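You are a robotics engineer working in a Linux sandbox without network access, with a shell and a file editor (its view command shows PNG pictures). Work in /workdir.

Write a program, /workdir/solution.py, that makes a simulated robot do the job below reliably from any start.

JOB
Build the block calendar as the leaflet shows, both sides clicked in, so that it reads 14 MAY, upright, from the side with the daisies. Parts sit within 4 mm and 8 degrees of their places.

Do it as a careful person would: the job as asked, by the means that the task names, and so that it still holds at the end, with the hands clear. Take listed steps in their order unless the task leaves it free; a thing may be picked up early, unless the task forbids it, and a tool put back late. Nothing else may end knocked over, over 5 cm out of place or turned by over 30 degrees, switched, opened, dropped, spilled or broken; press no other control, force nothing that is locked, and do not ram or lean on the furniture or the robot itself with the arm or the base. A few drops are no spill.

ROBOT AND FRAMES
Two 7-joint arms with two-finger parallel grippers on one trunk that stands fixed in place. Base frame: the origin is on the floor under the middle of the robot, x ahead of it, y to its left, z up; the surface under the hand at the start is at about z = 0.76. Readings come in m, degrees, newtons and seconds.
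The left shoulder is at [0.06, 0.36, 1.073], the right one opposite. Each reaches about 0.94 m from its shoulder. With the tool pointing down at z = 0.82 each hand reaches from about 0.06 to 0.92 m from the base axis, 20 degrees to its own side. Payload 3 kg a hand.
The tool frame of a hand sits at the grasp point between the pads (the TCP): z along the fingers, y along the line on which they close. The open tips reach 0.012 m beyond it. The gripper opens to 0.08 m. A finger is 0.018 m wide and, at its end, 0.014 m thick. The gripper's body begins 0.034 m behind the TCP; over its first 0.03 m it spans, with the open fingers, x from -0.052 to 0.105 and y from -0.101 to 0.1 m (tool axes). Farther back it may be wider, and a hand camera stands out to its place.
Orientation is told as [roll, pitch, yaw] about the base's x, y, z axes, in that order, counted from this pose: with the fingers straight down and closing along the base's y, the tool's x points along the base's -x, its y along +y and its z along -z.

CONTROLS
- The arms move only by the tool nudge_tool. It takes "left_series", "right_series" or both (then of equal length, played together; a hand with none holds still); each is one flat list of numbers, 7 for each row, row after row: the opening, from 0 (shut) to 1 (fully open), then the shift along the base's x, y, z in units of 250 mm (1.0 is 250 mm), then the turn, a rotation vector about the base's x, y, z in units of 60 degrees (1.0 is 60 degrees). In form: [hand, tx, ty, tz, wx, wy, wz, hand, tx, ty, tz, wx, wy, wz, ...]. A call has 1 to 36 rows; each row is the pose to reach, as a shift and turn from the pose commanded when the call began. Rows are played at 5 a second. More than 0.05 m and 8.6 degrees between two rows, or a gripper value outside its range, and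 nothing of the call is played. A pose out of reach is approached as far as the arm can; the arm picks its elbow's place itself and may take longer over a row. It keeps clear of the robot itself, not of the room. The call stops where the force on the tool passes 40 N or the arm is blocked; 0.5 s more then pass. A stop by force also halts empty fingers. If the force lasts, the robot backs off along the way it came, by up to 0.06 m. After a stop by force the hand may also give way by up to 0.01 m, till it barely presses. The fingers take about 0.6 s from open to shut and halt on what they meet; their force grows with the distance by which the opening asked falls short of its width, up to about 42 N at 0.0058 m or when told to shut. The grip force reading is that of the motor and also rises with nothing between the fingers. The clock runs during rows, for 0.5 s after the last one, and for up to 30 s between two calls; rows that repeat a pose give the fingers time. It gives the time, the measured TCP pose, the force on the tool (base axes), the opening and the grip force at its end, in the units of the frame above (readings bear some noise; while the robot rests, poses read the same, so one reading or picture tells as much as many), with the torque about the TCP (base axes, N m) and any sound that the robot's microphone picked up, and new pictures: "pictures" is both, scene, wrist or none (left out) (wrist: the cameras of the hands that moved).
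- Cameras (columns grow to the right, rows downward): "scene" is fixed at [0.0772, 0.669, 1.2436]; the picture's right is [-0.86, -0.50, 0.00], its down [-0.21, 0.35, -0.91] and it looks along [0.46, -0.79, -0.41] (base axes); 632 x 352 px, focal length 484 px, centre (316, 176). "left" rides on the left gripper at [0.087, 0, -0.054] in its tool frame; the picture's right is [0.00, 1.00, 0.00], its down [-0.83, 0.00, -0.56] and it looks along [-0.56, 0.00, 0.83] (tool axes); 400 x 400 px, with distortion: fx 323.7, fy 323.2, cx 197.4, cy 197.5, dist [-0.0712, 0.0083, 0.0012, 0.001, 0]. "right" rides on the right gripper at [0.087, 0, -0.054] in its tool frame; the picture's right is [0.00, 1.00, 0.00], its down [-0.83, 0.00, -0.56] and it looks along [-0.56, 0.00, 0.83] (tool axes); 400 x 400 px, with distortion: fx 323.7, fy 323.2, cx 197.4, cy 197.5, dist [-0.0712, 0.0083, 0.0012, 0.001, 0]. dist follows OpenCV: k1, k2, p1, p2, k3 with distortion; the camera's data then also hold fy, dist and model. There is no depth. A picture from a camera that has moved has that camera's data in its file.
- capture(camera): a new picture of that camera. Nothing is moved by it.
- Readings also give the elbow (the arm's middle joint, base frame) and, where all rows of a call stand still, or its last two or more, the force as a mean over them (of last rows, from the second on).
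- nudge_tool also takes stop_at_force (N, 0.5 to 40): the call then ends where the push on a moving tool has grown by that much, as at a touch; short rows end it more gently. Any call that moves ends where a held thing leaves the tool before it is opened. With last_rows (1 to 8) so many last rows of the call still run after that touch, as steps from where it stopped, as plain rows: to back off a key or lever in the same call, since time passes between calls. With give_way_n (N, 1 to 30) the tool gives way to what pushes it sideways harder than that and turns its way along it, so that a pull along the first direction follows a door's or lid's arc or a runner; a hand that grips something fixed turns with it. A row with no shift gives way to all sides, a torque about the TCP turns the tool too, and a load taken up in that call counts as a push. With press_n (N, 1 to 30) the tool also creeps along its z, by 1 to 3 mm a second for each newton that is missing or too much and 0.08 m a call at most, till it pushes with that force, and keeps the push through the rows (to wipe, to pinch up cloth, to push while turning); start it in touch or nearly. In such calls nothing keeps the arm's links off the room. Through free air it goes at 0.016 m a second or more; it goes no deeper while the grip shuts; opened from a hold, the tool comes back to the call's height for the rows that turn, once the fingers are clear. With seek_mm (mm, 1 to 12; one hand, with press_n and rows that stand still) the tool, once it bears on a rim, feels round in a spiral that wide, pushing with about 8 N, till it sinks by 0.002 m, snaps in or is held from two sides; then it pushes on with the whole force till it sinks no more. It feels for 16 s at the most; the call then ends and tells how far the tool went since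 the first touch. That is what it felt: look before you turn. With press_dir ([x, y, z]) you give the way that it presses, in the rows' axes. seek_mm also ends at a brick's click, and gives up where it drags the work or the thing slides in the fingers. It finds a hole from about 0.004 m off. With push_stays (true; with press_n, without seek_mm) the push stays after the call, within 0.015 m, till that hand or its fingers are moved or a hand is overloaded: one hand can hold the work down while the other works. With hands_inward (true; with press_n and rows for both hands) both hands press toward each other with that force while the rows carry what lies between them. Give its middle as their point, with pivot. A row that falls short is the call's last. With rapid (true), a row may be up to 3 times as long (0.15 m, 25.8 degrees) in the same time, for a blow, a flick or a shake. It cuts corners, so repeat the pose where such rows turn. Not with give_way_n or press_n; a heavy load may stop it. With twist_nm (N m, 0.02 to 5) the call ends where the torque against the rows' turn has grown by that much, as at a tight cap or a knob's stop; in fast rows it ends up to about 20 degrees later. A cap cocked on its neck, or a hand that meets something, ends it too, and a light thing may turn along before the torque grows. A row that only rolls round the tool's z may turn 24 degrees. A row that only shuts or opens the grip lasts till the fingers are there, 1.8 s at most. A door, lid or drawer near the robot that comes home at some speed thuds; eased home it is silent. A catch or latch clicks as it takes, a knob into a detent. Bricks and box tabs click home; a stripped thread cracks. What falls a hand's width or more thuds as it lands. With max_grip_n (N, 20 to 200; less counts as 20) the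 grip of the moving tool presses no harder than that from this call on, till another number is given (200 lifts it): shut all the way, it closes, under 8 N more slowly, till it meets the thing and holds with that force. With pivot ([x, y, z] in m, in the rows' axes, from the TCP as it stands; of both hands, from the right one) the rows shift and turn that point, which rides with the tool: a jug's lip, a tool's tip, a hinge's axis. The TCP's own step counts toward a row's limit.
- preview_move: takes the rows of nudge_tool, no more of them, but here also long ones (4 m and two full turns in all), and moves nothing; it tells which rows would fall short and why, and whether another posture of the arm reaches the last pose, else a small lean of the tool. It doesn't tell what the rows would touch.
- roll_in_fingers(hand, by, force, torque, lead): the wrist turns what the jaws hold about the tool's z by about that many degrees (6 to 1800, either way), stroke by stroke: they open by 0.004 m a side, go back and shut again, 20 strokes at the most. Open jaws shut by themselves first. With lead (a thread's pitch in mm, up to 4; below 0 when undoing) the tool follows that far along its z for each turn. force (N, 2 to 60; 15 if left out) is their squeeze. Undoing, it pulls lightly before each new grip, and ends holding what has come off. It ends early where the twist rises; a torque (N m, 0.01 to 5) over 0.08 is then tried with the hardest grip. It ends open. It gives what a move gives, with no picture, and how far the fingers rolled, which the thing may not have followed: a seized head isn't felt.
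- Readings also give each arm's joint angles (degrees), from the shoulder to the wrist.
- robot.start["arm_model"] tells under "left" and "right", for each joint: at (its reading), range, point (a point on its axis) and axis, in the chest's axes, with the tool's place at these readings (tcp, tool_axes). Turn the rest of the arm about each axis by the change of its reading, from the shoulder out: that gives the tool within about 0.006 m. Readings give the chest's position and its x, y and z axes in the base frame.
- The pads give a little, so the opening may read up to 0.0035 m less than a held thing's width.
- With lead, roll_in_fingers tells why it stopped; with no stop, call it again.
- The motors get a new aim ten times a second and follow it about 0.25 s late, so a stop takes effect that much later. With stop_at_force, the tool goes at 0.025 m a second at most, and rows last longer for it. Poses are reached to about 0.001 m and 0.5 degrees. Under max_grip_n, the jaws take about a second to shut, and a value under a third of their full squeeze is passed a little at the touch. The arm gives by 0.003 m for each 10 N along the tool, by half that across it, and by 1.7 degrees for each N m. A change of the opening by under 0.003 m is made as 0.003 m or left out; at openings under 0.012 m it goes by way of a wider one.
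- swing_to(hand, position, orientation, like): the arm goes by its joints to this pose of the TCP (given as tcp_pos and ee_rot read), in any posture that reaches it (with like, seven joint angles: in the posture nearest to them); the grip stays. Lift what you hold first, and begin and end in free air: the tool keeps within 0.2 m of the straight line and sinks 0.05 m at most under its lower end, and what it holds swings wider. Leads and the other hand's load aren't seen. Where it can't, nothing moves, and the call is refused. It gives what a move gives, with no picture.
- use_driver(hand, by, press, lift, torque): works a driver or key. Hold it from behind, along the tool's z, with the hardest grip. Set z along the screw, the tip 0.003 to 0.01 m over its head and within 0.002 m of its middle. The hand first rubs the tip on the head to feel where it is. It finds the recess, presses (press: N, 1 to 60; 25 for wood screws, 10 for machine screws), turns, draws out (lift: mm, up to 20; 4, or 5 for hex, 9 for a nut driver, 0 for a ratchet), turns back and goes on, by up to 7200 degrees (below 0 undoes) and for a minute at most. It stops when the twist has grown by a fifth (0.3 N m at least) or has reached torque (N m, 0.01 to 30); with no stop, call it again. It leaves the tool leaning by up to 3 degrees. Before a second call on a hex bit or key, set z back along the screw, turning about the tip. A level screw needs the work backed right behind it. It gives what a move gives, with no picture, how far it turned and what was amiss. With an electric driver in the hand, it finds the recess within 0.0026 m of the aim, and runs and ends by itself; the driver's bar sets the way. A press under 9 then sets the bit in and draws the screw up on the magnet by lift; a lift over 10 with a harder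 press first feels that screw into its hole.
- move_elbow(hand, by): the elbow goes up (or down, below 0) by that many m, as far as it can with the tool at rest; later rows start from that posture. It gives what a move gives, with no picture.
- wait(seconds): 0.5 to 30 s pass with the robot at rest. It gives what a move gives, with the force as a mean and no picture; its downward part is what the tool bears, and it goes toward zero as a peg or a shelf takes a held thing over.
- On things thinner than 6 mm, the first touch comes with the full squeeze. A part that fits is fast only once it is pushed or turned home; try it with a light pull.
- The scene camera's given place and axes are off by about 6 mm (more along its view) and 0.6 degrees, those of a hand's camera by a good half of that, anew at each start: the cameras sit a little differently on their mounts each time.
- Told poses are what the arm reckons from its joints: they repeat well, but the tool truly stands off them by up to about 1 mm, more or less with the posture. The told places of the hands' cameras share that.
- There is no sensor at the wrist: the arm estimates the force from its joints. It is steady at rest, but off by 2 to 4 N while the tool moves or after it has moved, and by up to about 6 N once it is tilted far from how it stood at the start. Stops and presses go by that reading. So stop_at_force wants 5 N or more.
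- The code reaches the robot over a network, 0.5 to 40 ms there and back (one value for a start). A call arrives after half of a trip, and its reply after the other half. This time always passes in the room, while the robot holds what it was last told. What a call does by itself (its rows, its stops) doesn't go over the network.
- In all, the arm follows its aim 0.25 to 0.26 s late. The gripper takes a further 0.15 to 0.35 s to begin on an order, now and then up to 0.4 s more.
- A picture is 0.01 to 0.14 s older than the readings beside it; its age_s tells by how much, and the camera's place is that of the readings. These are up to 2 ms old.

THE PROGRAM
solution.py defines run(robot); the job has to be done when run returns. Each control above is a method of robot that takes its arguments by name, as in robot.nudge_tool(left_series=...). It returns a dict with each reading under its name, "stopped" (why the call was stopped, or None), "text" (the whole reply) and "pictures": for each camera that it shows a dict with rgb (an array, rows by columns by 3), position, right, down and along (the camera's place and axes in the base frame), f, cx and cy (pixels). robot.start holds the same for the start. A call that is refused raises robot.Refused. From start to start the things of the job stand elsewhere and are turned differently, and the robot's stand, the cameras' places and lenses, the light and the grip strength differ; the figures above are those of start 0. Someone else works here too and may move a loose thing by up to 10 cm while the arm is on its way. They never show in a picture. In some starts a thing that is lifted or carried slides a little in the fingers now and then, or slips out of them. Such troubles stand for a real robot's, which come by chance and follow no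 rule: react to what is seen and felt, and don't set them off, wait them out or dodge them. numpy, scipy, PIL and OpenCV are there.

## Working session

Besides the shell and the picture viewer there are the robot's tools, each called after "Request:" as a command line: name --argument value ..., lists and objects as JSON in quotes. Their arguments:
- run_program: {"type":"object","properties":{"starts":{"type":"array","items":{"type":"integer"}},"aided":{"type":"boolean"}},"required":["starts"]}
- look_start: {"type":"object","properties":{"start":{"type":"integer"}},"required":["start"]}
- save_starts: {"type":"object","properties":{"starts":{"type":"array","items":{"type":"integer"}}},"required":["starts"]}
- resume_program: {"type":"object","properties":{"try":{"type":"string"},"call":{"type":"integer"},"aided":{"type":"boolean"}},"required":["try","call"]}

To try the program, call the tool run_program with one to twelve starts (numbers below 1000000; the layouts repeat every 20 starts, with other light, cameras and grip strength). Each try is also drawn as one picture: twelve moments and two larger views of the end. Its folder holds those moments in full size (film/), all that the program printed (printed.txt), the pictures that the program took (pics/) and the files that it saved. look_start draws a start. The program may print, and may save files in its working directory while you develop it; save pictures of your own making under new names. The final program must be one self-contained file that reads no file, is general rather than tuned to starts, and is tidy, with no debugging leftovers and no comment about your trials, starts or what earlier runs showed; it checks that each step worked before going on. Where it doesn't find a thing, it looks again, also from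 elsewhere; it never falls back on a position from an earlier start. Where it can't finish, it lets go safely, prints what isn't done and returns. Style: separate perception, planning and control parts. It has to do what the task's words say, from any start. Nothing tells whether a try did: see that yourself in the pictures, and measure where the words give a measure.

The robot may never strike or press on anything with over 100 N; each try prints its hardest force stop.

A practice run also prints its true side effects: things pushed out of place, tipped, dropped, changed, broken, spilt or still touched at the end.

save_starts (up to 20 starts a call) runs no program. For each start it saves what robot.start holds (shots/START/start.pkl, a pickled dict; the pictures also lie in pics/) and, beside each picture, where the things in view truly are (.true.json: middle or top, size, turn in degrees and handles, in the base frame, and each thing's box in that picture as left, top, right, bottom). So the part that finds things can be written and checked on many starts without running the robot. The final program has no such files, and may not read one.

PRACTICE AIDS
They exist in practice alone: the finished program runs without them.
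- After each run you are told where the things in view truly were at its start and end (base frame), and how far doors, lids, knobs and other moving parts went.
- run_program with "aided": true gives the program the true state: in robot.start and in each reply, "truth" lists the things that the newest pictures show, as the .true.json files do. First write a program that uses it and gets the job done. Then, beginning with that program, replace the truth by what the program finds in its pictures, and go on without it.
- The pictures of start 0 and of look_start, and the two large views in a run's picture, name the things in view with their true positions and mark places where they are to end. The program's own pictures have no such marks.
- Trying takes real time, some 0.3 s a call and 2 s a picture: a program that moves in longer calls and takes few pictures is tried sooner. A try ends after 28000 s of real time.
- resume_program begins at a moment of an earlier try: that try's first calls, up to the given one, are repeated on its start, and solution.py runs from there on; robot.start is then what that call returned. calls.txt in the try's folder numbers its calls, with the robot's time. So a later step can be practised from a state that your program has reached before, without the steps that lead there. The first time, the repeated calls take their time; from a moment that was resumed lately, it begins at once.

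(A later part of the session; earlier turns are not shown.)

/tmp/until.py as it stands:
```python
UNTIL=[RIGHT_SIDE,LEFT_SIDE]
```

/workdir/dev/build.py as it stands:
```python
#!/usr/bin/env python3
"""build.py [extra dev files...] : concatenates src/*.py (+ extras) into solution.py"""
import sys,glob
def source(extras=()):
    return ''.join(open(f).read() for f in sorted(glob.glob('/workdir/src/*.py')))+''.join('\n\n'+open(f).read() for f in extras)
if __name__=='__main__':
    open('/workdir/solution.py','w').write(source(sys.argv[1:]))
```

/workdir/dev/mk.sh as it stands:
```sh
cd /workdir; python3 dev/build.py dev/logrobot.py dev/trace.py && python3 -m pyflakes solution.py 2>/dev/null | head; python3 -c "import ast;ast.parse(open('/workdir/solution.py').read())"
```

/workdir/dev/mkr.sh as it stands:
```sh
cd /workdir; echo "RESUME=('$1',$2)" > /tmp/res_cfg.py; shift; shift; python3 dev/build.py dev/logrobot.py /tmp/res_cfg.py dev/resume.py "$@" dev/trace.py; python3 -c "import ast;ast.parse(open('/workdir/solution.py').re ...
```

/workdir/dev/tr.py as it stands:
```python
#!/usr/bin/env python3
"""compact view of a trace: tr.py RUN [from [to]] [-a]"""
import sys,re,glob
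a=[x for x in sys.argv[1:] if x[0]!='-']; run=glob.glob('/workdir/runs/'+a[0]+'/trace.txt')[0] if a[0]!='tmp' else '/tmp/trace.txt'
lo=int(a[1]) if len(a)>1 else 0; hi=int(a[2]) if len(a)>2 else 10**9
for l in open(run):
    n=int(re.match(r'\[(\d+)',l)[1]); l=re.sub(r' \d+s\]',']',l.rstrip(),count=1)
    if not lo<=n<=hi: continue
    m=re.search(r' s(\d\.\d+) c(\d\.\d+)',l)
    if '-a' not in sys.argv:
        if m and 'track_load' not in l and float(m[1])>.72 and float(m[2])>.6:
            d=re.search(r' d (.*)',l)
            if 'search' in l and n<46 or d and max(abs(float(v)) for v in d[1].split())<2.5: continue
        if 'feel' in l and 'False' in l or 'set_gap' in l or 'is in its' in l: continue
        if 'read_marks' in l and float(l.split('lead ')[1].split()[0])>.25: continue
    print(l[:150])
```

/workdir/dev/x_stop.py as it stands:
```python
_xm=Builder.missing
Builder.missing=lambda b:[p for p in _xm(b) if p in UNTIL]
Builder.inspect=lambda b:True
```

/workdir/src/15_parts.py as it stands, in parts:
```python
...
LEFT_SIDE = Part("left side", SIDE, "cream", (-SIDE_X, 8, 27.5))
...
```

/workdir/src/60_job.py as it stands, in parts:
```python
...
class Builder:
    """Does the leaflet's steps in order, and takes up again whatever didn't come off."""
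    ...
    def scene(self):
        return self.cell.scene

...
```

```bash
cd /workdir; python3 dev/tr.py 042_start62 0 70 -a | cut -c1-170 | grep -v track_cal; cat > /tmp/force.py <<'E'
_bj=Builder.__init__
def _bk(b,r): _bj(b,r); b.scene.read.add(LEFT_SIDE)
Builder.__init__=_bk
E
sh dev/mkr.sh 041_start62 106 /tmp/until.py dev/x_stop.py /tmp/force.py
```

```text
[3] search orange bar s0.67 c0.50 v1.00 n28 dbt0.17 at [0.674 0.017 0.788]
[3] track left side s0.27 c0.37 v1.00 n16 d -6.5 -0.1 -0.1 0.0 -0.1 -0.5
[3] search left side s0.58 c0.89 v0.92 n18 dbt0.08 at [0.737 0.094 0.769]
[5] search green bar s0.69 c0.54 v0.69 n5 dbt0.05 at [ 0.755 -0.26   0.771]
[5] track left side s0.40 c0.61 v1.00 n32 d 1.8 0.4 -10.9 -0.0 0.0 3.5
[5] search left side s0.54 c0.91 v0.94 n16 dbt0.06 at [0.736 0.088 0.77 ]
[5] track left side s0.96 c0.90 v1.00 n52 d -0.0 0.0 0.0 0.2 -0.2 -0.0
[5] track left side s0.25 c0.64 v1.00 n50 d 1.9 -1.3 -10.9 -0.0 0.0 0.3
[5] search_tumbled left side s0.96 c0.90 v1.00 n52 dbt0.04 n=2 at [0.733 0.092 0.777] tilt 12 d 2.4 2.0 -2.8 11.5 5.6 -51.1
[5] read_ends left side lead 6.66 turned 0
[5] sits left side False off -88.5 49.0 -31.3 -27.3 98.1 34.0
[5] TRANSFER left side left w42 [-12.   0. -18.] [0.721 0.104 0.792] yaw -52 tilt 9 -> [0.602 0.031 0.781] yaw 180 tilt 15 False
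[7] track left side s1.00 c0.91 v1.00 n29 d 0.2 0.5 0.7 -0.1 0.2 0.2
[10] feel left False z 0.7923 err -0.2 0.1 -0.1 -0.1 -0.3 0.1 F [-1.2, -0.1, 0.2]
[12] set_gap left 40.8 36N q [ -9.  54.  36.  91. -50.  41.  -1.]
[15] track_load left side s1.00 c0.90 v0.95 n29 d(tool) -0.9 1.1 0.6 0.0 0.2 -0.0
[16] feel left False z 0.7821 err -0.3 0.2 1.4 -0.1 -0.1 0.1 F [0.3, -1.1, 2.6]
[22] track left side s0.97 c0.93 v1.00 n30 d -1.1 1.8 0.5 0.0 0.2 -0.1
[22] sits left side False off -29.1 -101.3 -38.8 68.7 -69.4 69.1
[22] TRANSFER left side left w42 [-12.   0.   5.] [0.578 0.033 0.782] yaw -0 tilt 30 -> [0.684 0.016 0.813] yaw 90 tilt 60 True
[25] track left side s0.98 c0.93 v1.00 n35 d 1.9 0.7 0.0 -0.1 -0.3 0.3
[28] feel left False z 0.7814 err 0.2 0.2 -0.2 -0.0 0.1 -0.2 F [-0.6, 0.4, 0.8]
[30] set_gap left 41.0 36N q [ 64.  43. -34. 124. -31.  -5.  74.]
[30] sits left side False off -28.7 -100.8 -39.2 69.4 69.3 -69.2
[33] track_load left side s0.91 c0.93 v0.97 n38 d(tool) -0.9 0.9 0.1 -0.0 0.1 0.4
[34] feel left True z 0.8241 err -0.0 -0.1 9.8 0.2 -0.1 -0.1 F [-0.9, -1.4, 0.9]
[35] feel left True z 0.8240 err 0.3 0.2 34.9 -0.2 -0.0 -0.0 F [-0.1, -1.4, 0.5]
[37] feel left False z 0.8152 err -0.1 -0.2 0.4 -0.0 -0.1 0.2 F [-0.4, -1.5, 2.6]
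[44] track left side s0.96 c0.93 v1.00 n16 d 0.3 1.1 -0.3 -0.0 -0.0 -0.0
[44] sits left side True off 0.2 0.7 0.1 0.1 -0.0 0.1
[44] TRANSFER left side right w8 [ 0.  0. 26.] [0.685 0.004 0.836] yaw 0 tilt 0 -> [0.684 0.004 0.835] yaw 0 tilt 0 True
[47] track left side s0.95 c0.93 v1.00 n21 d 0.9 -0.8 -0.1 0.0 -0.1 -0.3
[50] feel right False z 0.8355 err -0.0 0.2 0.1 -0.0 -0.0 0.0 F [0.8, -0.1, -0.3]
[52] set_gap right 8.0 39N q [  2.  55.  37.  81. -37.  56.  48.]
[52] sits left side True off -0.1 0.6 0.1 0.0 -0.0 0.2
[53] feel right True z 0.8342 err 1.3 0.5 33.7 0.1 -0.1 0.0 F [0.9, -0.4, 3.3] snap
[60] track left side s0.88 c0.94 v1.00 n14 d -1.1 0.5 -0.3 -0.0 -0.1 -0.1
[60] sits left side True off 0.1 -0.1 0.0 0.0 0.1 0.1
[60] >> The left side is in its place.
[60] >> The calendar is built and reads 14 MAY.
```

Request:
resume_program --try "041_start62" --call 106 --aided true

```text
start 62: the program ran to its end; ended at 382 s after 76 calls; force stops 0; side effects: none; picture: runs/043_start62/film.png
truly, at the start (base frame, m): green month bar middle [0.749, -0.284, 0.772], turned 83.0 degrees; orange month bar middle [0.573, -0.041, 0.772], turned -29.0 degrees; yellow month bar middle [0.572, -0.196, 0.772], turned 115.0 degrees; pink date cube middle [0.632, -0.149, 0.785], turned 95.0 degrees; blue date cube middle [0.596, 0.227, 0.785], turned -105.0 degrees; calendar roof middle [0.581, -0.336, 0.771], turned -2.0 degrees; calendar side middle [0.715, 0.183, 0.809], turned -90.0 degrees; calendar side middle [0.715, 0.137, 0.809], turned -90.0 degrees; teal work board middle [0.645, -0.04, 0.77], turned -90.0 degrees; calendar plinth middle [0.677, -0.04, 0.78], turned -90.0 degrees; long marker cap middle [0.871, 0.282, 0.775],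 turned 83.0 degrees; calendar leaflet middle [0.876, -0.041, 0.893], turned -90.0 degrees
truly, at the end (base frame, m): green month bar middle [0.749, -0.284, 0.772], turned 83.0 degrees; orange month bar middle [0.573, -0.041, 0.772], turned -29.0 degrees; yellow month bar middle [0.572, -0.196, 0.772], turned 115.0 degrees; pink date cube middle [0.632, -0.149, 0.785], turned 95.0 degrees; blue date cube middle [0.596, 0.227, 0.785], turned -105.0 degrees; calendar roof middle [0.581, -0.336, 0.771], turned -2.0 degrees; calendar side middle [0.685, 0.006, 0.811], turned -89.0 degrees; calendar side middle [0.687, -0.079, 0.811], turned -89.0 degrees
truly, parts that move: biscuit clip lever turns from 0 (shut) to 16 (open) degrees: -0 at the start, -0 to -0 on the way, -0 at the end; label maker print key slides from 0 (shut) to 2 (open) mm: -0 at the start, -0 to -0 on the way, -0 at the end; top right drawer cabinet drawer slides from 0 (shut) to 315 (open) mm: 0 at the start, 0 to 0 on the way, 0 at the end; lemon print bag clip lever turns from 0 (shut) to 20 (open) degrees: -0 at the start, -0 to -0 on the way, -0 at the end; crystal pen top turns from 0 (shut) to 180 (open) degrees: -0 at the start, -0 to -0 on the way, -0 at the end
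[75] The calendar is built and reads 14 MAY.
```

```bash
cd /workdir; python3 dev/tr.py 043_start62 0 80 -a | cut -c1-170 | grep -v "track_cal\|set_gap"
```

```text
[1] track left side s0.84 c0.93 v0.97 n21 d 0.5 -1.3 0.1 -0.0 -0.1 0.1
[1] search left side s0.84 c0.93 v1.00 n21 dbt0.00 at [0.685 0.004 0.81 ]
[1] sits left side True off -0.5 -0.8 0.0 0.1 -0.1 0.3
[1] TRANSFER left side right w8 [ 0.  0. 26.] [0.684 0.004 0.835] yaw 1 tilt 0 -> [0.685 0.004 0.835] yaw 0 tilt 0 True
[3] track left side s0.79 c0.93 v1.00 n21 d 1.5 0.2 -0.0 -0.0 0.0 0.1
[3] search left side s0.79 c0.93 v1.00 n21 dbt0.00 at [0.685 0.004 0.809]
[6] feel right False z 0.8352 err 0.2 -0.1 -0.1 -0.0 0.2 -0.0 F [0.8, -1.0, 0.1]
[8] sits left side True off -0.6 0.8 0.0 -0.0 -0.1 0.4
[9] feel right True z 0.8350 err 1.5 0.6 34.8 -0.1 0.0 -0.0 F [1.5, -0.7, 2.4]
[10] feel right True z 0.8345 err 1.5 1.1 34.5 0.0 -0.5 -0.1 F [-0.7, -2.0, 4.4]
[15] >> Trying again: the left side doesn't click in.
[17] track left side s0.89 c0.93 v1.00 n23 d -1.5 0.0 -0.1 0.0 -0.1 -0.1
[17] read_ends left side lead 1.51 turned 0
[19] search green bar s0.85 c0.74 v0.85 n5 dbt0.04 at [ 0.747 -0.314  0.77 ]
[19] track left side s0.74 c0.82 v0.97 n35 d 0.3 -0.4 -0.6 -0.1 0.1 0.1
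[19] search left side s0.46 c0.83 v0.99 n36 dbt0.00 at [0.688 0.004 0.81 ]
[19] track left side s0.78 c0.88 v1.00 n58 d -0.0 0.0 -0.0 0.1 0.0 0.0
[19] track left side s0.27 c0.30 v0.84 n50 d 7.5 5.0 4.9 -0.0 -0.1 -0.6
[19] search_tumbled left side s0.78 c0.88 v1.00 n58 dbt0.01 n=2 at [0.687 0.006 0.81 ] tilt 0 d -18.3 32.6 30.2 69.1 69.3 -69.2
[19] read_ends left side lead 4.11 turned 0
[19] sits left side False off 0.6 0.6 2.0 179.9 0.3 0.1
[19] TRANSFER left side left w8 [  0.  -5. -14.] [0.682 0.006 0.824] yaw 0 tilt 44 -> [0.575 0.08  0.791] yaw -111 tilt 49 False
[22] search orange bar s0.91 c0.64 v0.37 n30 dbt0.22 at [ 0.707 -0.03   0.789]
[22] track left side s0.91 c0.83 v0.95 n31 d 0.6 1.7 0.9 0.1 0.0 0.1
[25] feel left False z 0.8245 err 0.5 0.0 -0.5 -0.1 -0.1 0.1 F [-1.4, 0.8, 0.5]
[31] track_load left side s1.00 c0.93 v0.73 n31 d(tool) -0.7 1.1 -0.3 0.1 0.2 -0.0
[32] feel left False z 0.7913 err 0.1 -0.4 0.4 -0.1 -0.1 0.1 F [-0.7, 1.3, 0.4]
[38] track left side s0.28 c0.42 v1.00 n36 d -2.0 3.0 0.0 0.0 0.1 -0.5
[38] search left side s1.00 c0.93 v1.00 n29 dbt0.01 at [0.567 0.101 0.77 ]
[38] track left side s1.00 c0.93 v1.00 n36 d -0.1 0.0 -0.1 0.8 1.4 0.0
[39] track left side s1.00 c0.93 v1.00 n36 d -0.0 0.0 0.0 -0.0 0.0 -0.0
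[39] read_ends left side lead 3.82 turned 0
[39] sits left side False off -93.6 -119.3 -39.5 -24.2 -87.6 -24.1
[39] TRANSFER left side left w42 [-12.   0.  11.] [0.572 0.11  0.781] yaw 60 tilt 51 -> [0.687 0.02  0.82 ] yaw -90 tilt 39 True
[42] track left side s1.00 c0.94 v1.00 n29 d 0.1 -0.2 0.3 0.0 0.0 -0.3
[45] feel left False z 0.7815 err 0.2 -0.1 0.0 0.0 0.1 -0.0 F [-0.3, 0.1, -0.1]
[47] sits left side False off -93.3 -119.2 -39.2 -24.4 -87.5 -24.3
[51] track_load left side s0.92 c0.87 v0.84 n19 d(tool) -0.7 1.1 0.9 -0.1 -1.4 0.1
[52] feel left True z 0.8286 err 0.8 0.6 8.9 -0.2 -0.1 -0.1 F [1.2, -0.8, 0.0]
[53] feel left True z 0.8216 err -0.5 0.1 28.0 -0.2 0.1 -0.1 F [0.8, -1.3, 1.3]
[60] track green bar s0.82 c0.47 v1.00 n6 d 0.3 8.5 1.1 0.3 0.2 -1.2
[60] track left side s0.86 c0.81 v0.97 n29 d -1.4 -0.3 0.7 0.0 0.0 1.3
[60] sits left side True off 1.0 0.3 0.3 0.1 -0.0 0.5
[60] TRANSFER left side left w42 [ 0.  0. 15.] [0.685 0.008 0.824] yaw -88 tilt 0 -> [0.684 0.009 0.824] yaw -89 tilt 0 True
[62] track left side s0.90 c0.83 v1.00 n26 d -0.2 0.1 0.0 0.1 0.0 -0.1
[65] feel left False z 0.8245 err 0.1 -0.4 0.0 0.3 -0.0 -0.1 F [-0.4, 0.2, -0.2]
[67] sits left side True off 0.6 0.2 0.4 0.0 0.1 0.2
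[68] feel left True z 0.8235 err 0.9 -0.1 34.0 0.0 0.3 -0.0 F [-0.2, 1.2, 3.4] snap
[75] track left side s0.94 c0.94 v1.00 n16 d -1.0 0.3 0.0 0.0 -0.0 0.0
[75] sits left side True off 0.1 0.1 -0.1 0.0 0.0 0.2
[75] >> The left side is in its place.
[75] >> The calendar is built and reads 14 MAY.
```

```bash
cd /workdir; sh dev/mk.sh
```

```text
(no output)
```

Request:
run_program --starts '[80,81,82,83,84,85,86,87,88,89,90,91]' --aided true

```text
start 80: the program ran to its end; ended at 814 s after 403 calls; force stops 0; side effects: none; picture: runs/044_start80/film.png
truly, at the start (base frame, m): green month bar middle [0.471, -0.348, 0.772], turned -19.0 degrees; orange month bar middle [0.647, -0.184, 0.772], turned -85.0 degrees; yellow month bar middle [0.639, 0.007, 0.772], turned -84.0 degrees; pink date cube middle [0.485, 0.022, 0.785], turned 163.0 degrees; blue date cube middle [0.589, 0.283, 0.783], turned 50.0 degrees; calendar roof middle [0.462, -0.202, 0.771], turned 108.0 degrees; calendar side middle [0.615, 0.183, 0.809], turned -90.0 degrees; calendar side middle [0.615, 0.137, 0.809], turned -90.0 degrees; box lid middle [0.77, -0.41, 0.857], turned -90.0 degrees; gift box middle [0.77, -0.41, 0.808], turned -90.0 degrees; blue card offcut middle [0.81, -0.27, 0.76], turned -28.0 degrees; calendar plinth middle [0.577, -0.04, 0.78], turned -90.0 degrees; calendar leaflet middle [0.776, -0.041, 0.893], turned -90.0 degrees; teal work board middle [0.545, -0.04, 0.77], turned -90.0 degrees; long marker cap middle [0.771, 0.282, 0.775], turned 83.0 degrees; lilac crystal pen middle [0.805, 0.298, 0.774], turned 85.0 degrees
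truly, at the end (base frame, m): yellow month bar middle [0.573, -0.039, 0.788], turned -88.0 degrees; pink date cube middle [0.583, -0.021, 0.813], turned -88.0 degrees; blue date cube middle [0.584, -0.059, 0.813], turned -89.0 degrees; calendar roof middle [0.585, -0.04, 0.842], turned 92.0 degrees; calendar side middle [0.584, 0.003, 0.811], turned -89.0 degrees; calendar side middle [0.586, -0.083, 0.811], turned -89.0 degrees; box lid middle [0.77, -0.41, 0.857], turned -90.0 degrees; floral pocket mirror middle [0.741, 0.505, 0.765], turned -130.0 degrees; gift box middle [0.77, -0.41, 0.808], turned -90.0 degrees
truly, parts that move: embosser lever turns from -22 (shut) to 2 (open) degrees: -22 at the start, -22 to -22 on the way, -22 at the end; lemon print bag clip lever turns from 0 (shut) to 20 (open) degrees: -0 at the start, -0 to -0 on the way, -0 at the end; top right drawer cabinet drawer slides from 0 (shut) to 315 (open) mm: 0 at the start, 0 to 0 on the way, 0 at the end; second right drawer cabinet drawer slides from 0 (shut) to 315 (open) mm: 0 at the start, 0 to 0 on the way, 0 at the end; crystal pen top turns from 0 (shut) to 180 (open) degrees: -0 at the start, -0 to -0 on the way, -0 at the end; grey floral bag clip lever turns from 0 (shut) to 20 (open) degrees: -0 at the start, -0 to -0 on the way, -0 at the end; biscuit clip lever turns from 0 (shut) to 16 (open) degrees: -0 at the start, -0 to -0 on the way, -0 at the end; correction tape takeup reel turns from 0 (shut) to 360 (open) degrees: -0 at the start, -0 to -0 on the way, -0 at the end
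[402] The calendar is built and reads 14 MAY.

start 81: the program ran to its end; ended at 527 s after 270 calls; force stops 0; side effects: none; picture: runs/044_start81/film.png
truly, at the start (base frame, m): green month bar middle [0.644, -0.269, 0.772], turned 106.0 degrees; orange month bar middle [0.774, -0.223, 0.772], turned 69.0 degrees; yellow month bar middle [0.721, -0.116, 0.772], turned -140.0 degrees; pink date cube middle [0.7, 0.287, 0.785], turned -34.0 degrees; blue date cube middle [0.728, 0.118, 0.785], turned 49.0 degrees; calendar roof middle [0.625, 0.014, 0.771], turned -75.0 degrees; calendar side middle [0.765, 0.233, 0.809], turned -90.0 degrees; calendar side middle [0.765, 0.187, 0.809], turned -90.0 degrees; calendar plinth middle [0.727, 0.01, 0.78], turned -90.0 degrees; teal work board middle [0.695, 0.01, 0.77], turned -90.0 degrees; box lid middle [0.92, -0.36, 0.857], turned -90.0 degrees; gift box middle [0.92, -0.36, 0.808], turned -90.0 degrees
truly, at the end (base frame, m): yellow month bar middle [0.723, 0.007, 0.788], turned -90.0 degrees; pink date cube middle [0.735, 0.027, 0.813], turned -90.0 degrees; blue date cube middle [0.767, 0.126, 0.785], turned -11.0 degrees; calendar roof middle [0.625, 0.014, 0.771], turned -75.0 degrees; calendar side middle [0.735, 0.051, 0.811], turned -90.0 degrees; calendar side middle [0.735, -0.035, 0.811], turned -90.0 degrees
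truly, parts that move: lemon print bag clip lever turns from 0 (shut) to 20 (open) degrees: -0 at the start, -0 to -0 on the way, -0 at the end; label maker print key slides from 0 (shut) to 2 (open) mm: -0 at the start, -0 to -0 on the way, -0 at the end; label maker space key slides from 0 (shut) to 2 (open) mm: -0 at the start, -0 to -0 on the way, -0 at the end; top right drawer cabinet drawer slides from 0 (shut) to 315 (open) mm: 0 at the start, 0 to 0 on the way, 0 at the end; biscuit clip lever turns from 0 (shut) to 16 (open) degrees: -0 at the start, -0 to -0 on the way, -0 at the end; rainbow pocket notebook cover turns from 0 (shut) to 175 (open) degrees: -0 at the start, -0 to -0 on the way, -0 at the end; embosser lever turns from -22 (shut) to 2 (open) degrees: -22 at the start, -22 to -22 on the way, -22 at the end; crystal pen top turns from 0 (shut) to 180 (open) degrees: -0 at the start, -0 to -0 on the way, -0 at the end
[269] Not finished, as there is no way to move the blue cube. Not in place: blue cube, roof.

start 82: the program ran to its end; ended at 558 s after 273 calls; force stops 0; side effects: none; picture: runs/044_start82/film.png
truly, at the start (base frame, m): green month bar middle [0.749, -0.284, 0.772], turned 83.0 degrees; orange month bar middle [0.573, -0.041, 0.772], turned -29.0 degrees; yellow month bar middle [0.572, -0.196, 0.772], turned 115.0 degrees; pink date cube middle [0.632, -0.149, 0.785], turned 95.0 degrees; blue date cube middle [0.596, 0.227, 0.785], turned -105.0 degrees; calendar roof middle [0.581, -0.336, 0.771], turned -2.0 degrees; calendar side middle [0.715, 0.183, 0.809], turned -90.0 degrees; calendar side middle [0.715, 0.137, 0.809], turned -90.0 degrees; teal work board middle [0.645, -0.04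, 0.77], turned -90.0 degrees; calendar plinth middle [0.677, -0.04, 0.78], turned -90.0 degrees; long marker cap middle [0.871, 0.282, 0.775], turned 83.0 degrees; lemon print bag clip lever middle [0.878, 0.382, 0.781], turned to -0.0 degrees (shut 0.0, open 20.0); lemon print bag clip middle [0.88, 0.383, 0.775], turned -69.0 degrees; grey floral bag clip lever middle [0.87, 0.418, 0.781], turned to -0.0 degrees (shut 0.0, open 20.0); lilac crystal pen middle [0.905, 0.298, 0.774], turned 85.0 degrees; white pencil middle [0.925, 0.287, 0.774], turned 83.0 degrees
truly, at the end (base frame, m): yellow month bar middle [0.681, -0.045, 0.788], turned -88.0 degrees; pink date cube middle [0.693, -0.025, 0.813], turned -88.0 degrees; blue date cube middle [0.696, -0.064, 0.813], turned -88.0 degrees; calendar roof middle [0.694, -0.044, 0.842], turned 92.0 degrees; calendar side middle [0.692, -0.001, 0.811], turned -88.0 degrees; calendar side middle [0.695, -0.087, 0.811], turned -88.0 degrees
truly, parts that move: lemon print bag clip lever turns from 0 (shut) to 20 (open) degrees: -0 at the start, -0 to -0 on the way, -0 at the end; grey floral bag clip lever turns from 0 (shut) to 20 (open) degrees: -0 at the start, -0 to -0 on the way, -0 at the end; top right drawer cabinet drawer slides from 0 (shut) to 315 (open) mm: 0 at the start, 0 to 0 on the way, 0 at the end; embosser lever turns from -22 (shut) to 2 (open) degrees: -22 at the start, -22 to -22 on the way, -22 at the end; biscuit clip lever turns from 0 (shut) to 16 (open) degrees: -0 at the start, -0 to -0 on the way, -0 at the end; second right drawer cabinet drawer slides from 0 (shut) to 315 (open) mm: 0 at the start, 0 to 0 on the way, 0 at the end
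[272] The calendar is built and reads 14 MAY.

start 83: the program ran to its end; ended at 545 s after 276 calls; force stops 0; side effects: none; picture: runs/044_start83/film.png
truly, at the start (base frame, m): green month bar middle [0.73, -0.102, 0.772], turned 60.0 degrees; orange month bar middle [0.69, -0.005, 0.772], turned -53.0 degrees; yellow month bar middle [0.545, -0.083, 0.772], turned -56.0 degrees; pink date cube middle [0.657, 0.208, 0.785], turned 41.0 degrees; blue date cube middle [0.655, 0.392, 0.785], turned 167.0 degrees; calendar roof middle [0.57, 0.06, 0.771], turned -90.0 degrees; calendar side middle [0.715, 0.333, 0.809], turned -90.0 degrees; calendar side middle [0.715, 0.287, 0.809], turned -90.0 degrees; teal work board middle [0.645, 0.11, 0.77], turned -90.0 degrees; calendar plinth middle [0.677, 0.11, 0.78], turned -90.0 degrees; calendar leaflet middle [0.876, 0.109, 0.893], turned -90.0 degrees
truly, at the end (base frame, m): yellow month bar middle [0.682, 0.105, 0.788], turned -87.0 degrees; pink date cube middle [0.694, 0.125, 0.813], turned -87.0 degrees; blue date cube middle [0.696, 0.087, 0.813], turned -87.0 degrees; calendar roof middle [0.694, 0.107, 0.842], turned -87.0 degrees; calendar side middle [0.692, 0.149, 0.811], turned -87.0 degrees; calendar side middle [0.696, 0.064, 0.811], turned -87.0 degrees
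truly, parts that move: lemon print bag clip lever turns from 0 (shut) to 20 (open) degrees: -0 at the start, -0 to -0 on the way, -0 at the end; top right drawer cabinet drawer slides from 0 (shut) to 315 (open) mm: 0 at the start, 0 to 0 on the way, 0 at the end; embosser lever turns from -22 (shut) to 2 (open) degrees: -22 at the start, -22 to -22 on the way, -22 at the end; second right drawer cabinet drawer slides from 0 (shut) to 315 (open) mm: 0 at the start, 0 to 0 on the way, 0 at the end; third right drawer cabinet drawer slides from 0 (shut) to 315 (open) mm: 0 at the start, 0 to 0 on the way, 0 at the end; grey floral bag clip lever turns from 0 (shut) to 20 (open) degrees: -0 at the start, -0 to -0 on the way, -0 at the end
[275] The calendar is built and reads 14 MAY.

start 84: the program ran to its end; ended at 571 s after 275 calls; force stops 0; side effects: none; picture: runs/044_start84/film.png
truly, at the start (base frame, m): green month bar middle [0.584, -0.325, 0.772], turned -84.0 degrees; orange month bar middle [0.587, -0.207, 0.772], turned -85.0 degrees; yellow month bar middle [0.728, -0.276, 0.772], turned 50.0 degrees; pink date cube middle [0.697, 0.14, 0.785], turned 149.0 degrees; blue date cube middle [0.604, 0.252, 0.785], turned -42.0 degrees; calendar roof middle [0.62, -0.09, 0.771], turned -90.0 degrees; calendar side middle [0.765, 0.183, 0.809], turned -90.0 degrees; calendar side middle [0.765, 0.137, 0.809], turned -90.0 degrees; teal work board middle [0.695, -0.04, 0.77], turned -90.0 degrees; calendar plinth middle [0.727, -0.04, 0.78], turned -90.0 degrees; calendar leaflet middle [0.926, -0.041, 0.893], turned -90.0 degrees
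truly, at the end (base frame, m): yellow month bar middle [0.726, -0.043, 0.788], turned -91.0 degrees; pink date cube middle [0.738, -0.023, 0.813], turned -91.0 degrees; blue date cube middle [0.74, -0.062, 0.813], turned -91.0 degrees; calendar roof middle [0.738, -0.043, 0.842], turned -91.0 degrees; calendar side middle [0.738, -0.086, 0.811], turned -90.0 degrees
truly, parts that move: lemon print bag clip lever turns from 0 (shut) to 20 (open) degrees: -0 at the start, -0 to -0 on the way, -0 at the end; top right drawer cabinet drawer slides from 0 (shut) to 315 (open) mm: 0 at the start, 0 to 0 on the way, 0 at the end; embosser lever turns from -22 (shut) to 2 (open) degrees: -22 at the start, -22 to -22 on the way, -22 at the end; grey floral bag clip lever turns from 0 (shut) to 20 (open) degrees: -0 at the start, -0 to -0 on the way, -0 at the end; biscuit clip lever turns from 0 (shut) to 16 (open) degrees: -0 at the start, -0 to -0 on the way, -0 at the end; crystal pen top turns from 0 (shut) to 180 (open) degrees: -0 at the start, -0 to -0 on the way, -0 at the end; second right drawer cabinet drawer slides from 0 (shut) to 315 (open) mm: 0 at the start, 0 to 0 on the way, 0 at the end
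[274] The calendar is built and reads 14 MAY.

start 85: the program ran to its end; ended at 537 s after 277 calls; force stops 0; side effects: none; picture: runs/044_start85/film.png
truly, at the start (base frame, m): green month bar middle [0.683, -0.141, 0.772], turned 38.0 degrees; orange month bar middle [0.615, -0.052, 0.772], turned -32.0 degrees; yellow month bar middle [0.695, -0.055, 0.772], turned 60.0 degrees; pink date cube middle [0.647, 0.417, 0.785], turned -12.0 degrees; blue date cube middle [0.659, 0.284, 0.785], turned -15.0 degrees; calendar roof middle [0.59, 0.075, 0.771], turned -88.0 degrees; calendar side middle [0.765, 0.333, 0.809], turned -90.0 degrees; calendar side middle [0.765, 0.287, 0.809], turned -90.0 degrees; teal work board middle [0.695, 0.11, 0.77], turned -90.0 degrees; calendar plinth middle [0.727, 0.11, 0.78], turned -90.0 degrees
truly, at the end (base frame, m): yellow month bar middle [0.726, 0.106, 0.788], turned -89.0 degrees; pink date cube middle [0.738, 0.125, 0.813], turned -89.0 degrees; blue date cube middle [0.738, 0.086, 0.813], turned -89.0 degrees; calendar roof middle [0.738, 0.105, 0.842], turned -89.0 degrees; calendar side middle [0.737, 0.149, 0.811], turned -89.0 degrees; calendar side middle [0.738, 0.063, 0.811], turned -89.0 degrees
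truly, parts that move: lemon print bag clip lever turns from 0 (shut) to 20 (open) degrees: -0 at the start, -0 to -0 on the way, -0 at the end; top right drawer cabinet drawer slides from 0 (shut) to 315 (open) mm: 0 at the start, 0 to 0 on the way, 0 at the end; embosser lever turns from -22 (shut) to 2 (open) degrees: -22 at the start, -22 to -22 on the way, -22 at the end; second right drawer cabinet drawer slides from 0 (shut) to 315 (open) mm: 0 at the start, 0 to 0 on the way, 0 at the end; third right drawer cabinet drawer slides from 0 (shut) to 315 (open) mm: 0 at the start, 0 to 0 on the way, 0 at the end; grey floral bag clip lever turns from 0 (shut) to 20 (open) degrees: -0 at the start, -0 to -0 on the way, -0 at the end
[276] The calendar is built and reads 14 MAY.

start 86: the program ran to its end; ended at 556 s after 288 calls; force stops 0; side effects: none; picture: runs/044_start86/film.png
truly, at the start (base frame, m): green month bar middle [0.546, -0.272, 0.772], turned 71.0 degrees; orange month bar middle [0.616, -0.282, 0.772], turned -40.0 degrees; yellow month bar middle [0.62, -0.18, 0.772], turned -40.0 degrees; pink date cube middle [0.48, -0.217, 0.785], turned 91.0 degrees; blue date cube middle [0.481, 0.231, 0.785], turned 0.0 degrees; calendar roof middle [0.519, -0.006, 0.771], turned -114.0 degrees; calendar side middle [0.665, 0.183, 0.809], turned -90.0 degrees; calendar side middle [0.665, 0.137, 0.809], turned -90.0 degrees; box lid middle [0.82, -0.41, 0.857], turned -90.0 degrees; calendar leaflet middle [0.826, -0.041, 0.893], turned -90.0 degrees; calendar plinth middle [0.627, -0.04, 0.78], turned -90.0 degrees; teal work board middle [0.595, -0.04, 0.77], turned -90.0 degrees; gift box middle [0.82, -0.41,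 0.808], turned -90.0 degrees; blue card offcut middle [0.86, -0.27, 0.76], turned -28.0 degrees; embosser lever middle [0.991, -0.31, 0.822], turned to -22.0 degrees (shut -22.0, open 2.0)
truly, at the end (base frame, m): green month bar middle [0.649, -0.039, 0.788], turned 90.0 degrees; orange month bar middle [0.637, -0.039, 0.788], turned 90.0 degrees; yellow month bar middle [0.624, -0.039, 0.788], turned -90.0 degrees; pink date cube middle [0.636, -0.019, 0.813], turned -90.0 degrees; blue date cube middle [0.635, -0.058, 0.813], turned -91.0 degrees; calendar roof middle [0.636, -0.038, 0.842], turned -90.0 degrees; calendar side middle [0.637, 0.005, 0.811], turned -90.0 degrees; calendar side middle [0.636, -0.081, 0.811], turned -90.0 degrees
truly, parts that move: embosser lever turns from -22 (shut) to 2 (open) degrees: -22 at the start, -22 to -22 on the way, -22 at the end; lemon print bag clip lever turns from 0 (shut) to 20 (open) degrees: -0 at the start, -0 to -0 on the way, -0 at the end; top right drawer cabinet drawer slides from 0 (shut) to 315 (open) mm: 0 at the start, 0 to 0 on the way, 0 at the end; second right drawer cabinet drawer slides from 0 (shut) to 315 (open) mm: 0 at the start, 0 to 0 on the way, 0 at the end; grey floral bag clip lever turns from 0 (shut) to 20 (open) degrees: -0 at the start, -0 to -0 on the way, -0 at the end
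[287] The calendar is built and reads 14 MAY.

start 87: the program ran to its end; ended at 549 s after 269 calls; force stops 0; side effects: none; picture: runs/044_start87/film.png
truly, at the start (base frame, m): green month bar middle [0.634, 0.042, 0.772], turned -47.0 degrees; orange month bar middle [0.766, -0.2, 0.772], turned -177.0 degrees; yellow month bar middle [0.661, -0.303, 0.772], turned 75.0 degrees; pink date cube middle [0.637, 0.12, 0.785], turned 136.0 degrees; blue date cube middle [0.681, 0.243, 0.785], turned -177.0 degrees; calendar roof middle [0.641, -0.18, 0.771], turned 59.0 degrees; calendar side middle [0.765, 0.183, 0.809], turned -90.0 degrees; calendar side middle [0.765, 0.137, 0.809], turned -90.0 degrees; calendar plinth middle [0.727, -0.04, 0.78], turned -90.0 degrees; teal work board middle [0.695, -0.04, 0.77], turned -90.0 degrees
truly, at the end (base frame, m): calendar roof middle [0.741, -0.039, 0.842], turned 91.0 degrees
truly, parts that move: lemon print bag clip lever turns from 0 (shut) to 20 (open) degrees: -0 at the start, -0 to -0 on the way, -0 at the end; label maker print key slides from 0 (shut) to 2 (open) mm: -0 at the start, -0 to -0 on the way, -0 at the end; top right drawer cabinet drawer slides from 0 (shut) to 315 (open) mm: 0 at the start, 0 to 0 on the way, 0 at the end; crystal pen top turns from 0 (shut) to 180 (open) degrees: -0 at the start, -0 to -0 on the way, -0 at the end; grey floral bag clip lever turns from 0 (shut) to 20 (open) degrees: -0 at the start, -0 to -0 on the way, -0 at the end; biscuit clip lever turns from 0 (shut) to 16 (open) degrees: -0 at the start, -0 to -0 on the way, -0 at the end; second right drawer cabinet drawer slides from 0 (shut) to 315 (open) mm: 0 at the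 start, 0 to 0 on the way, 0 at the end; embosser lever turns from -22 (shut) to 2 (open) degrees: -22 at the start, -22 to -22 on the way, -22 at the end
[268] The calendar is built and reads 14 MAY.

start 88: the program ran to its end; ended at 687 s after 334 calls; force stops 0; side effects: none; picture: runs/044_start88/film.png
truly, at the start (base frame, m): green month bar middle [0.652, -0.359, 0.772], turned 111.0 degrees; orange month bar middle [0.788, -0.332, 0.772], turned 110.0 degrees; yellow month bar middle [0.724, -0.333, 0.772], turned -56.0 degrees; pink date cube middle [0.801, -0.221, 0.785], turned 139.0 degrees; blue date cube middle [0.742, 0.212, 0.785], turned 90.0 degrees; calendar roof middle [0.672, -0.105, 0.771], turned 97.0 degrees; calendar side middle [0.815, 0.133, 0.809], turned -90.0 degrees; calendar side middle [0.815, 0.087, 0.809], turned -90.0 degrees; teal work board middle [0.745, -0.09, 0.77], turned -90.0 degrees; calendar plinth middle [0.777, -0.09, 0.78], turned -90.0 degrees
truly, at the end (base frame, m): yellow month bar middle [0.772, -0.101, 0.788], turned -88.0 degrees; pink date cube middle [0.783, -0.082, 0.813], turned -89.0 degrees; blue date cube middle [0.784, -0.12, 0.813], turned -89.0 degrees; calendar roof middle [0.784, -0.101, 0.842], turned 91.0 degrees; calendar side middle [0.783, -0.058, 0.811], turned -89.0 degrees; calendar side middle [0.786, -0.143, 0.811], turned -88.0 degrees
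truly, parts that move: lemon print bag clip lever turns from 0 (shut) to 20 (open) degrees: -0 at the start, -0 to -0 on the way, -0 at the end; top right drawer cabinet drawer slides from 0 (shut) to 315 (open) mm: 0 at the start, 0 to 0 on the way, 0 at the end; embosser lever turns from -22 (shut) to 2 (open) degrees: -22 at the start, -22 to -22 on the way, -22 at the end; second right drawer cabinet drawer slides from 0 (shut) to 315 (open) mm: 0 at the start, 0 to 0 on the way, 0 at the end; grey floral bag clip lever turns from 0 (shut) to 20 (open) degrees: -0 at the start, -0 to -0 on the way, -0 at the end
[333] The calendar is built and reads 14 MAY.

start 89: the program ran to its end; ended at 626 s after 317 calls; force stops 0; side effects: none; picture: runs/044_start89/film.png
truly, at the start (base frame, m): green month bar middle [0.702, -0.273, 0.772], turned -150.0 degrees; orange month bar middle [0.744, -0.129, 0.772], turned 80.0 degrees; yellow month bar middle [0.613, -0.211, 0.772], turned -72.0 degrees; pink date cube middle [0.589, -0.098, 0.785], turned -3.0 degrees; blue date cube middle [0.7, 0.259, 0.785], turned 96.0 degrees; calendar roof middle [0.674, -0.174, 0.771], turned 89.0 degrees; calendar side middle [0.715, 0.183, 0.809], turned -90.0 degrees; calendar side middle [0.715, 0.137, 0.809], turned -90.0 degrees; calendar plinth middle [0.677, -0.04, 0.78], turned -90.0 degrees; box lid middle [0.87, -0.41, 0.857], turned -90.0 degrees; teal work board middle [0.645, -0.04, 0.77], turned -90.0 degrees; calendar leaflet middle [0.876, -0.041, 0.893], turned -90.0 degrees; lemon print bag clip lever middle [0.878, 0.382, 0.781], turned to -0.0 degrees (shut 0.0, open 20.0); gift box middle [0.87, -0.41, 0.808], turned -90.0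 degrees; lemon print bag clip middle [0.88, 0.383, 0.775], turned -69.0 degrees; grey floral bag clip lever middle [0.87, 0.418, 0.781], turned to -0.0 degrees (shut 0.0, open 20.0)
truly, at the end (base frame, m): green month bar middle [0.698, -0.044, 0.788], turned -89.0 degrees; orange month bar middle [0.686, -0.045, 0.788], turned 91.0 degrees; yellow month bar middle [0.673, -0.045, 0.788], turned -89.0 degrees; pink date cube middle [0.685, -0.024, 0.813], turned -88.0 degrees; blue date cube middle [0.685, -0.063, 0.813], turned -88.0 degrees; calendar roof middle [0.685, -0.044, 0.842], turned 91.0 degrees; calendar side middle [0.684, -0.001, 0.811], turned -89.0 degrees; calendar side middle [0.686, -0.087, 0.811], turned -88.0 degrees
truly, parts that move: lemon print bag clip lever turns from 0 (shut) to 20 (open) degrees: -0 at the start, -0 to -0 on the way, -0 at the end; grey floral bag clip lever turns from 0 (shut) to 20 (open) degrees: -0 at the start, -0 to -0 on the way, -0 at the end; top right drawer cabinet drawer slides from 0 (shut) to 315 (open) mm: 0 at the start, 0 to 0 on the way, 0 at the end; second right drawer cabinet drawer slides from 0 (shut) to 315 (open) mm: 0 at the start, 0 to 0 on the way, 0 at the end; embosser lever turns from -22 (shut) to 2 (open) degrees: -22 at the start, -22 to -22 on the way, -22 at the end
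[316] The calendar is built and reads 14 MAY.

start 90: the program ran to its end; ended at 841 s after 405 calls; force stops 0; side effects: none; picture: runs/044_start90/film.png
truly, at the start (base frame, m): green month bar middle [0.695, -0.359, 0.772], turned -56.0 degrees; orange month bar middle [0.59, -0.115, 0.772], turned -93.0 degrees; yellow month bar middle [0.717, -0.249, 0.772], turned -153.0 degrees; pink date cube middle [0.59, 0.049, 0.785], turned -73.0 degrees; blue date cube middle [0.646, -0.069, 0.785], turned 151.0 degrees; calendar roof middle [0.609, -0.277, 0.771], turned 105.0 degrees; calendar side middle [0.765, 0.133, 0.809], turned -90.0 degrees; calendar side middle [0.765, 0.087, 0.809], turned -90.0 degrees; box lid middle [0.92, -0.46, 0.857], turned -90.0 degrees; calendar plinth middle [0.727, -0.09, 0.78], turned -90.0 degrees; teal work board middle [0.695, -0.09, 0.77], turned -90.0 degrees; gift box middle [0.92, -0.46, 0.808], turned -90.0 degrees; long marker cap middle [0.921, 0.232, 0.775], turned 83.0 degrees; lemon print bag clip lever middle [0.927, 0.332, 0.781], turned to -0.0 degrees (shut 0.0, open 20.0)
truly, at the end (base frame, m): yellow month bar middle [0.73, -0.071, 0.788], turned -93.0 degrees; pink date cube middle [0.743, -0.052, 0.813], turned -94.0 degrees; blue date cube middle [0.74, -0.09, 0.813], turned -93.0 degrees; calendar roof middle [0.742, -0.071, 0.842], turned 86.0 degrees; calendar side middle [0.745, -0.029, 0.811], turned -94.0 degrees; calendar side middle [0.74, -0.114, 0.811], turned -93.0 degrees
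truly, parts that move: lemon print bag clip lever turns from 0 (shut) to 20 (open) degrees: -0 at the start, -0 to -0 on the way, -0 at the end; top right drawer cabinet drawer slides from 0 (shut) to 315 (open) mm: 0 at the start, 0 to 0 on the way, 0 at the end; grey floral bag clip lever turns from 0 (shut) to 20 (open) degrees: -0 at the start, -0 to -0 on the way, -0 at the end; embosser lever turns from -22 (shut) to 2 (open) degrees: -22 at the start, -22 to -22 on the way, -22 at the end; second right drawer cabinet drawer slides from 0 (shut) to 315 (open) mm: 0 at the start, 0 to 0 on the way, 0 at the end; third right drawer cabinet drawer slides from 0 (shut) to 315 (open) mm: 0 at the start, 0 to 0 on the way, 0 at the end; biscuit clip lever turns from 0 (shut) to 16 (open) degrees: -0 at the start, -0 to -0 on the way, -0 at the end
[404] The calendar is built and reads 14 MAY.

start 91: the program ran to its end; ended at 547 s after 272 calls; force stops 0; side effects: none; picture: runs/044_start91/film.png
truly, at the start (base frame, m): green month bar middle [0.489, -0.289, 0.772], turned 38.0 degrees; orange month bar middle [0.595, -0.246, 0.772], turned -105.0 degrees; yellow month bar middle [0.555, -0.178, 0.772], turned -168.0 degrees; pink date cube middle [0.544, 0.237, 0.785], turned 60.0 degrees; blue date cube middle [0.466, 0.07, 0.785], turned 126.0 degrees; calendar roof middle [0.47, -0.09, 0.771], turned -90.0 degrees; calendar side middle [0.615, 0.183, 0.809], turned -90.0 degrees; calendar side middle [0.615, 0.137, 0.809], turned -90.0 degrees; long marker cap middle [0.771, 0.282, 0.775], turned 83.0 degrees; lemon print bag clip lever middle [0.778, 0.382, 0.781], turned to -0.0 degrees (shut 0.0, open 20.0); lilac crystal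 pen middle [0.805, 0.298, 0.774], turned 85.0 degrees; white pencil middle [0.825, 0.287, 0.774], turned 83.0 degrees; lemon print bag clip middle [0.78, 0.383, 0.775], turned -69.0 degrees; grey floral bag clip lever middle [0.77, 0.418, 0.781], turned to -0.0 degrees (shut 0.0, open 20.0); teal highlighter middle [0.829, 0.329, 0.776], turned 82.0 degrees; floral click pen middle [0.816, 0.344, 0.774], turned 85.0 degrees
truly, at the end (base frame, m): yellow month bar middle [0.575, -0.044, 0.788], turned -89.0 degrees; pink date cube middle [0.587, -0.024, 0.813], turned -89.0 degrees; blue date cube middle [0.586, -0.062, 0.813], turned -89.0 degrees; calendar roof middle [0.586, -0.043, 0.842], turned -89.0 degrees; calendar side middle [0.586, 0.0, 0.811], turned -89.0 degrees; calendar side middle [0.587, -0.086, 0.811], turned -89.0 degrees; box lid middle [0.77, -0.41, 0.857], turned -90.0 degrees; gift box middle [0.77, -0.41, 0.808], turned -90.0 degrees
truly, parts that move: lemon print bag clip lever turns from 0 (shut) to 20 (open) degrees: -0 at the start, -0 to -0 on the way, -0 at the end; grey floral bag clip lever turns from 0 (shut) to 20 (open) degrees: -0 at the start, -0 to -0 on the way, -0 at the end; top right drawer cabinet drawer slides from 0 (shut) to 315 (open) mm: 0 at the start, 0 to 0 on the way, 0 at the end; biscuit clip lever turns from 0 (shut) to 16 (open) degrees: -0 at the start, -0 to -0 on the way, -0 at the end; second right drawer cabinet drawer slides from 0 (shut) to 315 (open) mm: 0 at the start, 0 to 0 on the way, 0 at the end; third right drawer cabinet drawer slides from 0 (shut) to 315 (open) mm: 0 at the start, 0 to 0 on the way, 0 at the end; embosser lever turns from -22 (shut) to 2 (open) degrees: -22 at the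 start, -22 to -22 on the way, -22 at the end
[271] The calendar is built and reads 14 MAY.
```

```bash
cd /workdir; python3 dev/sum.py '044*' | cut -c1-420; python3 dev/tr.py 044_start81 195 275 -a | cut -c1-170 | grep -v "track_cal" | head -50
```

```text
044_start83 276 |  yell 0.9/0 pink 1.4/0 blue 1.1/0 cale 0.6/0 | 
044_start85 277 |  yell 0.4/0 pink 0.8/0 blue 1.0/0 cale 1.1/0 | 132 fingers didn't close on orange bar; 234 blue cube slip; 
044_start87 269 |  yell 1.0/0 pink 1.5/0 blue 0.7/1 cale 1.3/0 | 
044_start81 270 |  yell 1.1/0 pink 0.6/0 blue 143.9/79 cale 131.1/15 | 245 blue cube slip; 258 there is no way to move blue cube x12; 269 Not finished, as there is no way to move blue cube. Not in place: blue cube, roof; 
044_start91 272 |  yell 1.0/0 pink 0.8/0 blue 1.5/0 cale 1.0/0 | 
044_start82 273 |  yell 0.9/0 pink 1.1/0 blue 2.5/0 cale 1.0/0 | 
044_start84 275 |  yell 0.4/0 pink 1.0/0 blue 2.5/0 cale 0.1/0 | 
044_start86 288 |  yell 1.1/0 pink 0.6/0 blue 1.3/-1 cale 0.0/0 | 156 fingers didn't close on orange bar; 
044_start89 317 |  yell 1.0/0 pink 0.8/1 blue 0.7/1 cale 0.1/0 | 257 blue cube slip x2; 
044_start88 334 |  yell 0.4/1 pink 1.0/0 blue 0.7/0 cale 0.1/0 | 119 left side slip; 
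044_start80 403 |  yell 1.2/0 pink 1.6/0 blue 1.7/-1 cale 0.3/0 | 94 hand touched something above yellow bar; 208 fingers didn't close on green bar x2; 357 blue cube slip; 
044_start90 405 |  yell 0.5/1 pink 0.6/0 blue 1.2/1 cale 0.6/0 | 114 right side doesn't go down into its place; 
[201] track yellow bar s1.00 c0.97 v1.00 n19 d -1.5 0.7 0.2 0.0 0.0 -0.1
[201] read_marks yellow bar lead 0.30 turned 0
[201] sits yellow bar False off 2.7 -21.6 0.1 -0.1 0.1 14.9
[201] PUSH yellow bar right gap 50 [0.649 0.004 0.797] tilt 0 [29.  0.  0.]
[203] track yellow bar s0.89 c0.97 v1.00 n33 d 0.1 -0.6 -0.2 0.1 0.0 0.2
[206] feel right False z 0.7972 err 0.1 0.1 -0.1 0.0 -0.1 -0.1 F [0.4, 0.7, 1.3]
[207] feel right False z 0.7978 err 0.1 0.1 0.5 0.0 -0.1 0.0 F [-0.5, 0.8, 1.2]
[213] track yellow bar s1.00 c0.96 v1.00 n26 d 0.3 -1.5 -0.3 0.0 0.1 0.1
[213] read_marks yellow bar lead 0.67 turned 0
[213] sits yellow bar True off 0.5 0.6 -0.1 -0.1 0.0 0.2
[213] >> The yellow bar is in its place.
[216] track pink cube s0.83 c0.97 v1.00 n27 d -0.3 0.8 0.2 -0.0 0.0 -0.3
[216] search pink cube s0.84 c0.97 v1.00 n27 dbt0.00 at [0.699 0.287 0.785]
[216] read_marks pink cube lead 1.30 turned 90
[216] sits pink cube False off -261.4 -33.6 -28.2 -0.1 0.1 55.7
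[216] TRANSFER pink cube left w38 [ 0.  0. 11.] [0.7   0.287 0.796] yaw -34 tilt 8 -> [0.734 0.025 0.825] yaw -90 tilt 8 True
[218] track pink cube s1.00 c0.97 v1.00 n27 d -0.1 -0.7 0.4 0.0 0.0 0.4
[218] read_marks pink cube lead 0.84 turned 0
[221] feel left False z 0.7967 err -0.3 -0.6 0.2 -0.0 0.1 0.0 F [-0.6, 0.1, 2.3]
[223] set_gap left 38.1 40N q [-22.  48.  34.  96. -36.  54.  -5.]
[226] track_load pink cube s0.95 c0.89 v0.92 n37 d(tool) 0.6 -0.7 0.0 -0.2 0.1 0.2
[227] feel left False z 0.8254 err 0.1 -0.1 1.2 -0.1 -0.0 -0.3 F [-0.1, 0.3, 3.0]
[233] track pink cube s0.87 c0.90 v0.58 n13 d -0.1 -0.9 0.4 0.0 -0.0 -0.4
[233] read_marks pink cube lead 0.04 turned 0
[233] sits pink cube True off 0.4 -0.4 0.1 0.2 0.1 -0.6
[233] >> The pink cube is in its place.
[235] track blue cube s1.00 c0.96 v1.00 n16 d -0.4 0.9 -0.1 -0.1 0.1 -0.0
[235] read_marks blue cube lead 0.44 turned 0
[235] sits blue cube False off -128.8 -6.7 -28.6 0.2 -0.2 138.8
[235] TRANSFER blue cube left w38 [ 1.  0. 17.] [0.727 0.118 0.802] yaw 49 tilt 8 -> [ 0.734 -0.012  0.831] yaw -90 tilt 8 True
[237] track blue cube s0.83 c0.90 v1.00 n26 d 0.9 0.7 0.5 -0.0 0.0 0.6
[237] search blue cube s0.93 c0.90 v1.00 n26 dbt0.00 at [0.727 0.118 0.786]
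[237] track blue cube s0.83 c0.90 v1.00 n26 d 0.5 0.4 -1.2 -0.1 0.3 0.5
[237] read_marks blue cube lead 0.83 turned 0
[240] feel left False z 0.8035 err 0.1 0.2 -0.2 -0.1 0.2 -0.1 F [-0.5, 1.4, 1.4]
[242] set_gap left 37.1 38N q [ -3.  54.  28.  82. -19.  52.  76.]
[244] _call left stopped in row 8 (left hand): the held thing left the tool; the commanded pose is now the measured one | -6.7 129.3 25.2 0.1 0.1 138.
[245] >> Trying again: the blue cube slipped out of the fingers.
[249] track blue cube s0.31 c0.27 v1.00 n21 d 4.5 1.4 0.0 -0.0 0.0 -2.6
[249] search blue cube s0.86 c0.89 v1.00 n24 dbt0.00 at [0.766 0.126 0.785]
[249] track blue cube s0.83 c0.89 v1.00 n24 d -0.2 -0.2 0.1 0.8 -0.9 -0.0
[251] track blue cube s0.91 c0.95 v1.00 n27 d -0.7 0.2 0.0 0.1 -0.1 0.6
[251] read_marks blue cube lead 1.18 turned 90
[251] sits blue cube False off -137.8 30.9 -28.4 0.1 -0.0 79.9
[256] search_gift_box s0.62 c0.74 v1.00 n146 at (array([ 0.9178, -0.3617,  0.859 ]), np.float64(-0.04130672174452514))
[258] track blue cube s0.93 c0.95 v1.00 n29 d -0.1 -1.7 -0.1 0.1 -0.0 -0.5
[258] read_marks blue cube lead 1.00 turned 0
[258] sits blue cube False off -137.6 31.5 -28.3 0.2 0.0 79.0
[258] >> Trying again: there is no way to move the blue cube.
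[259] track blue cube s0.87 c0.95 v1.00 n29 d -0.1 -0.1 0.0 -0.0 0.0 0.1
```

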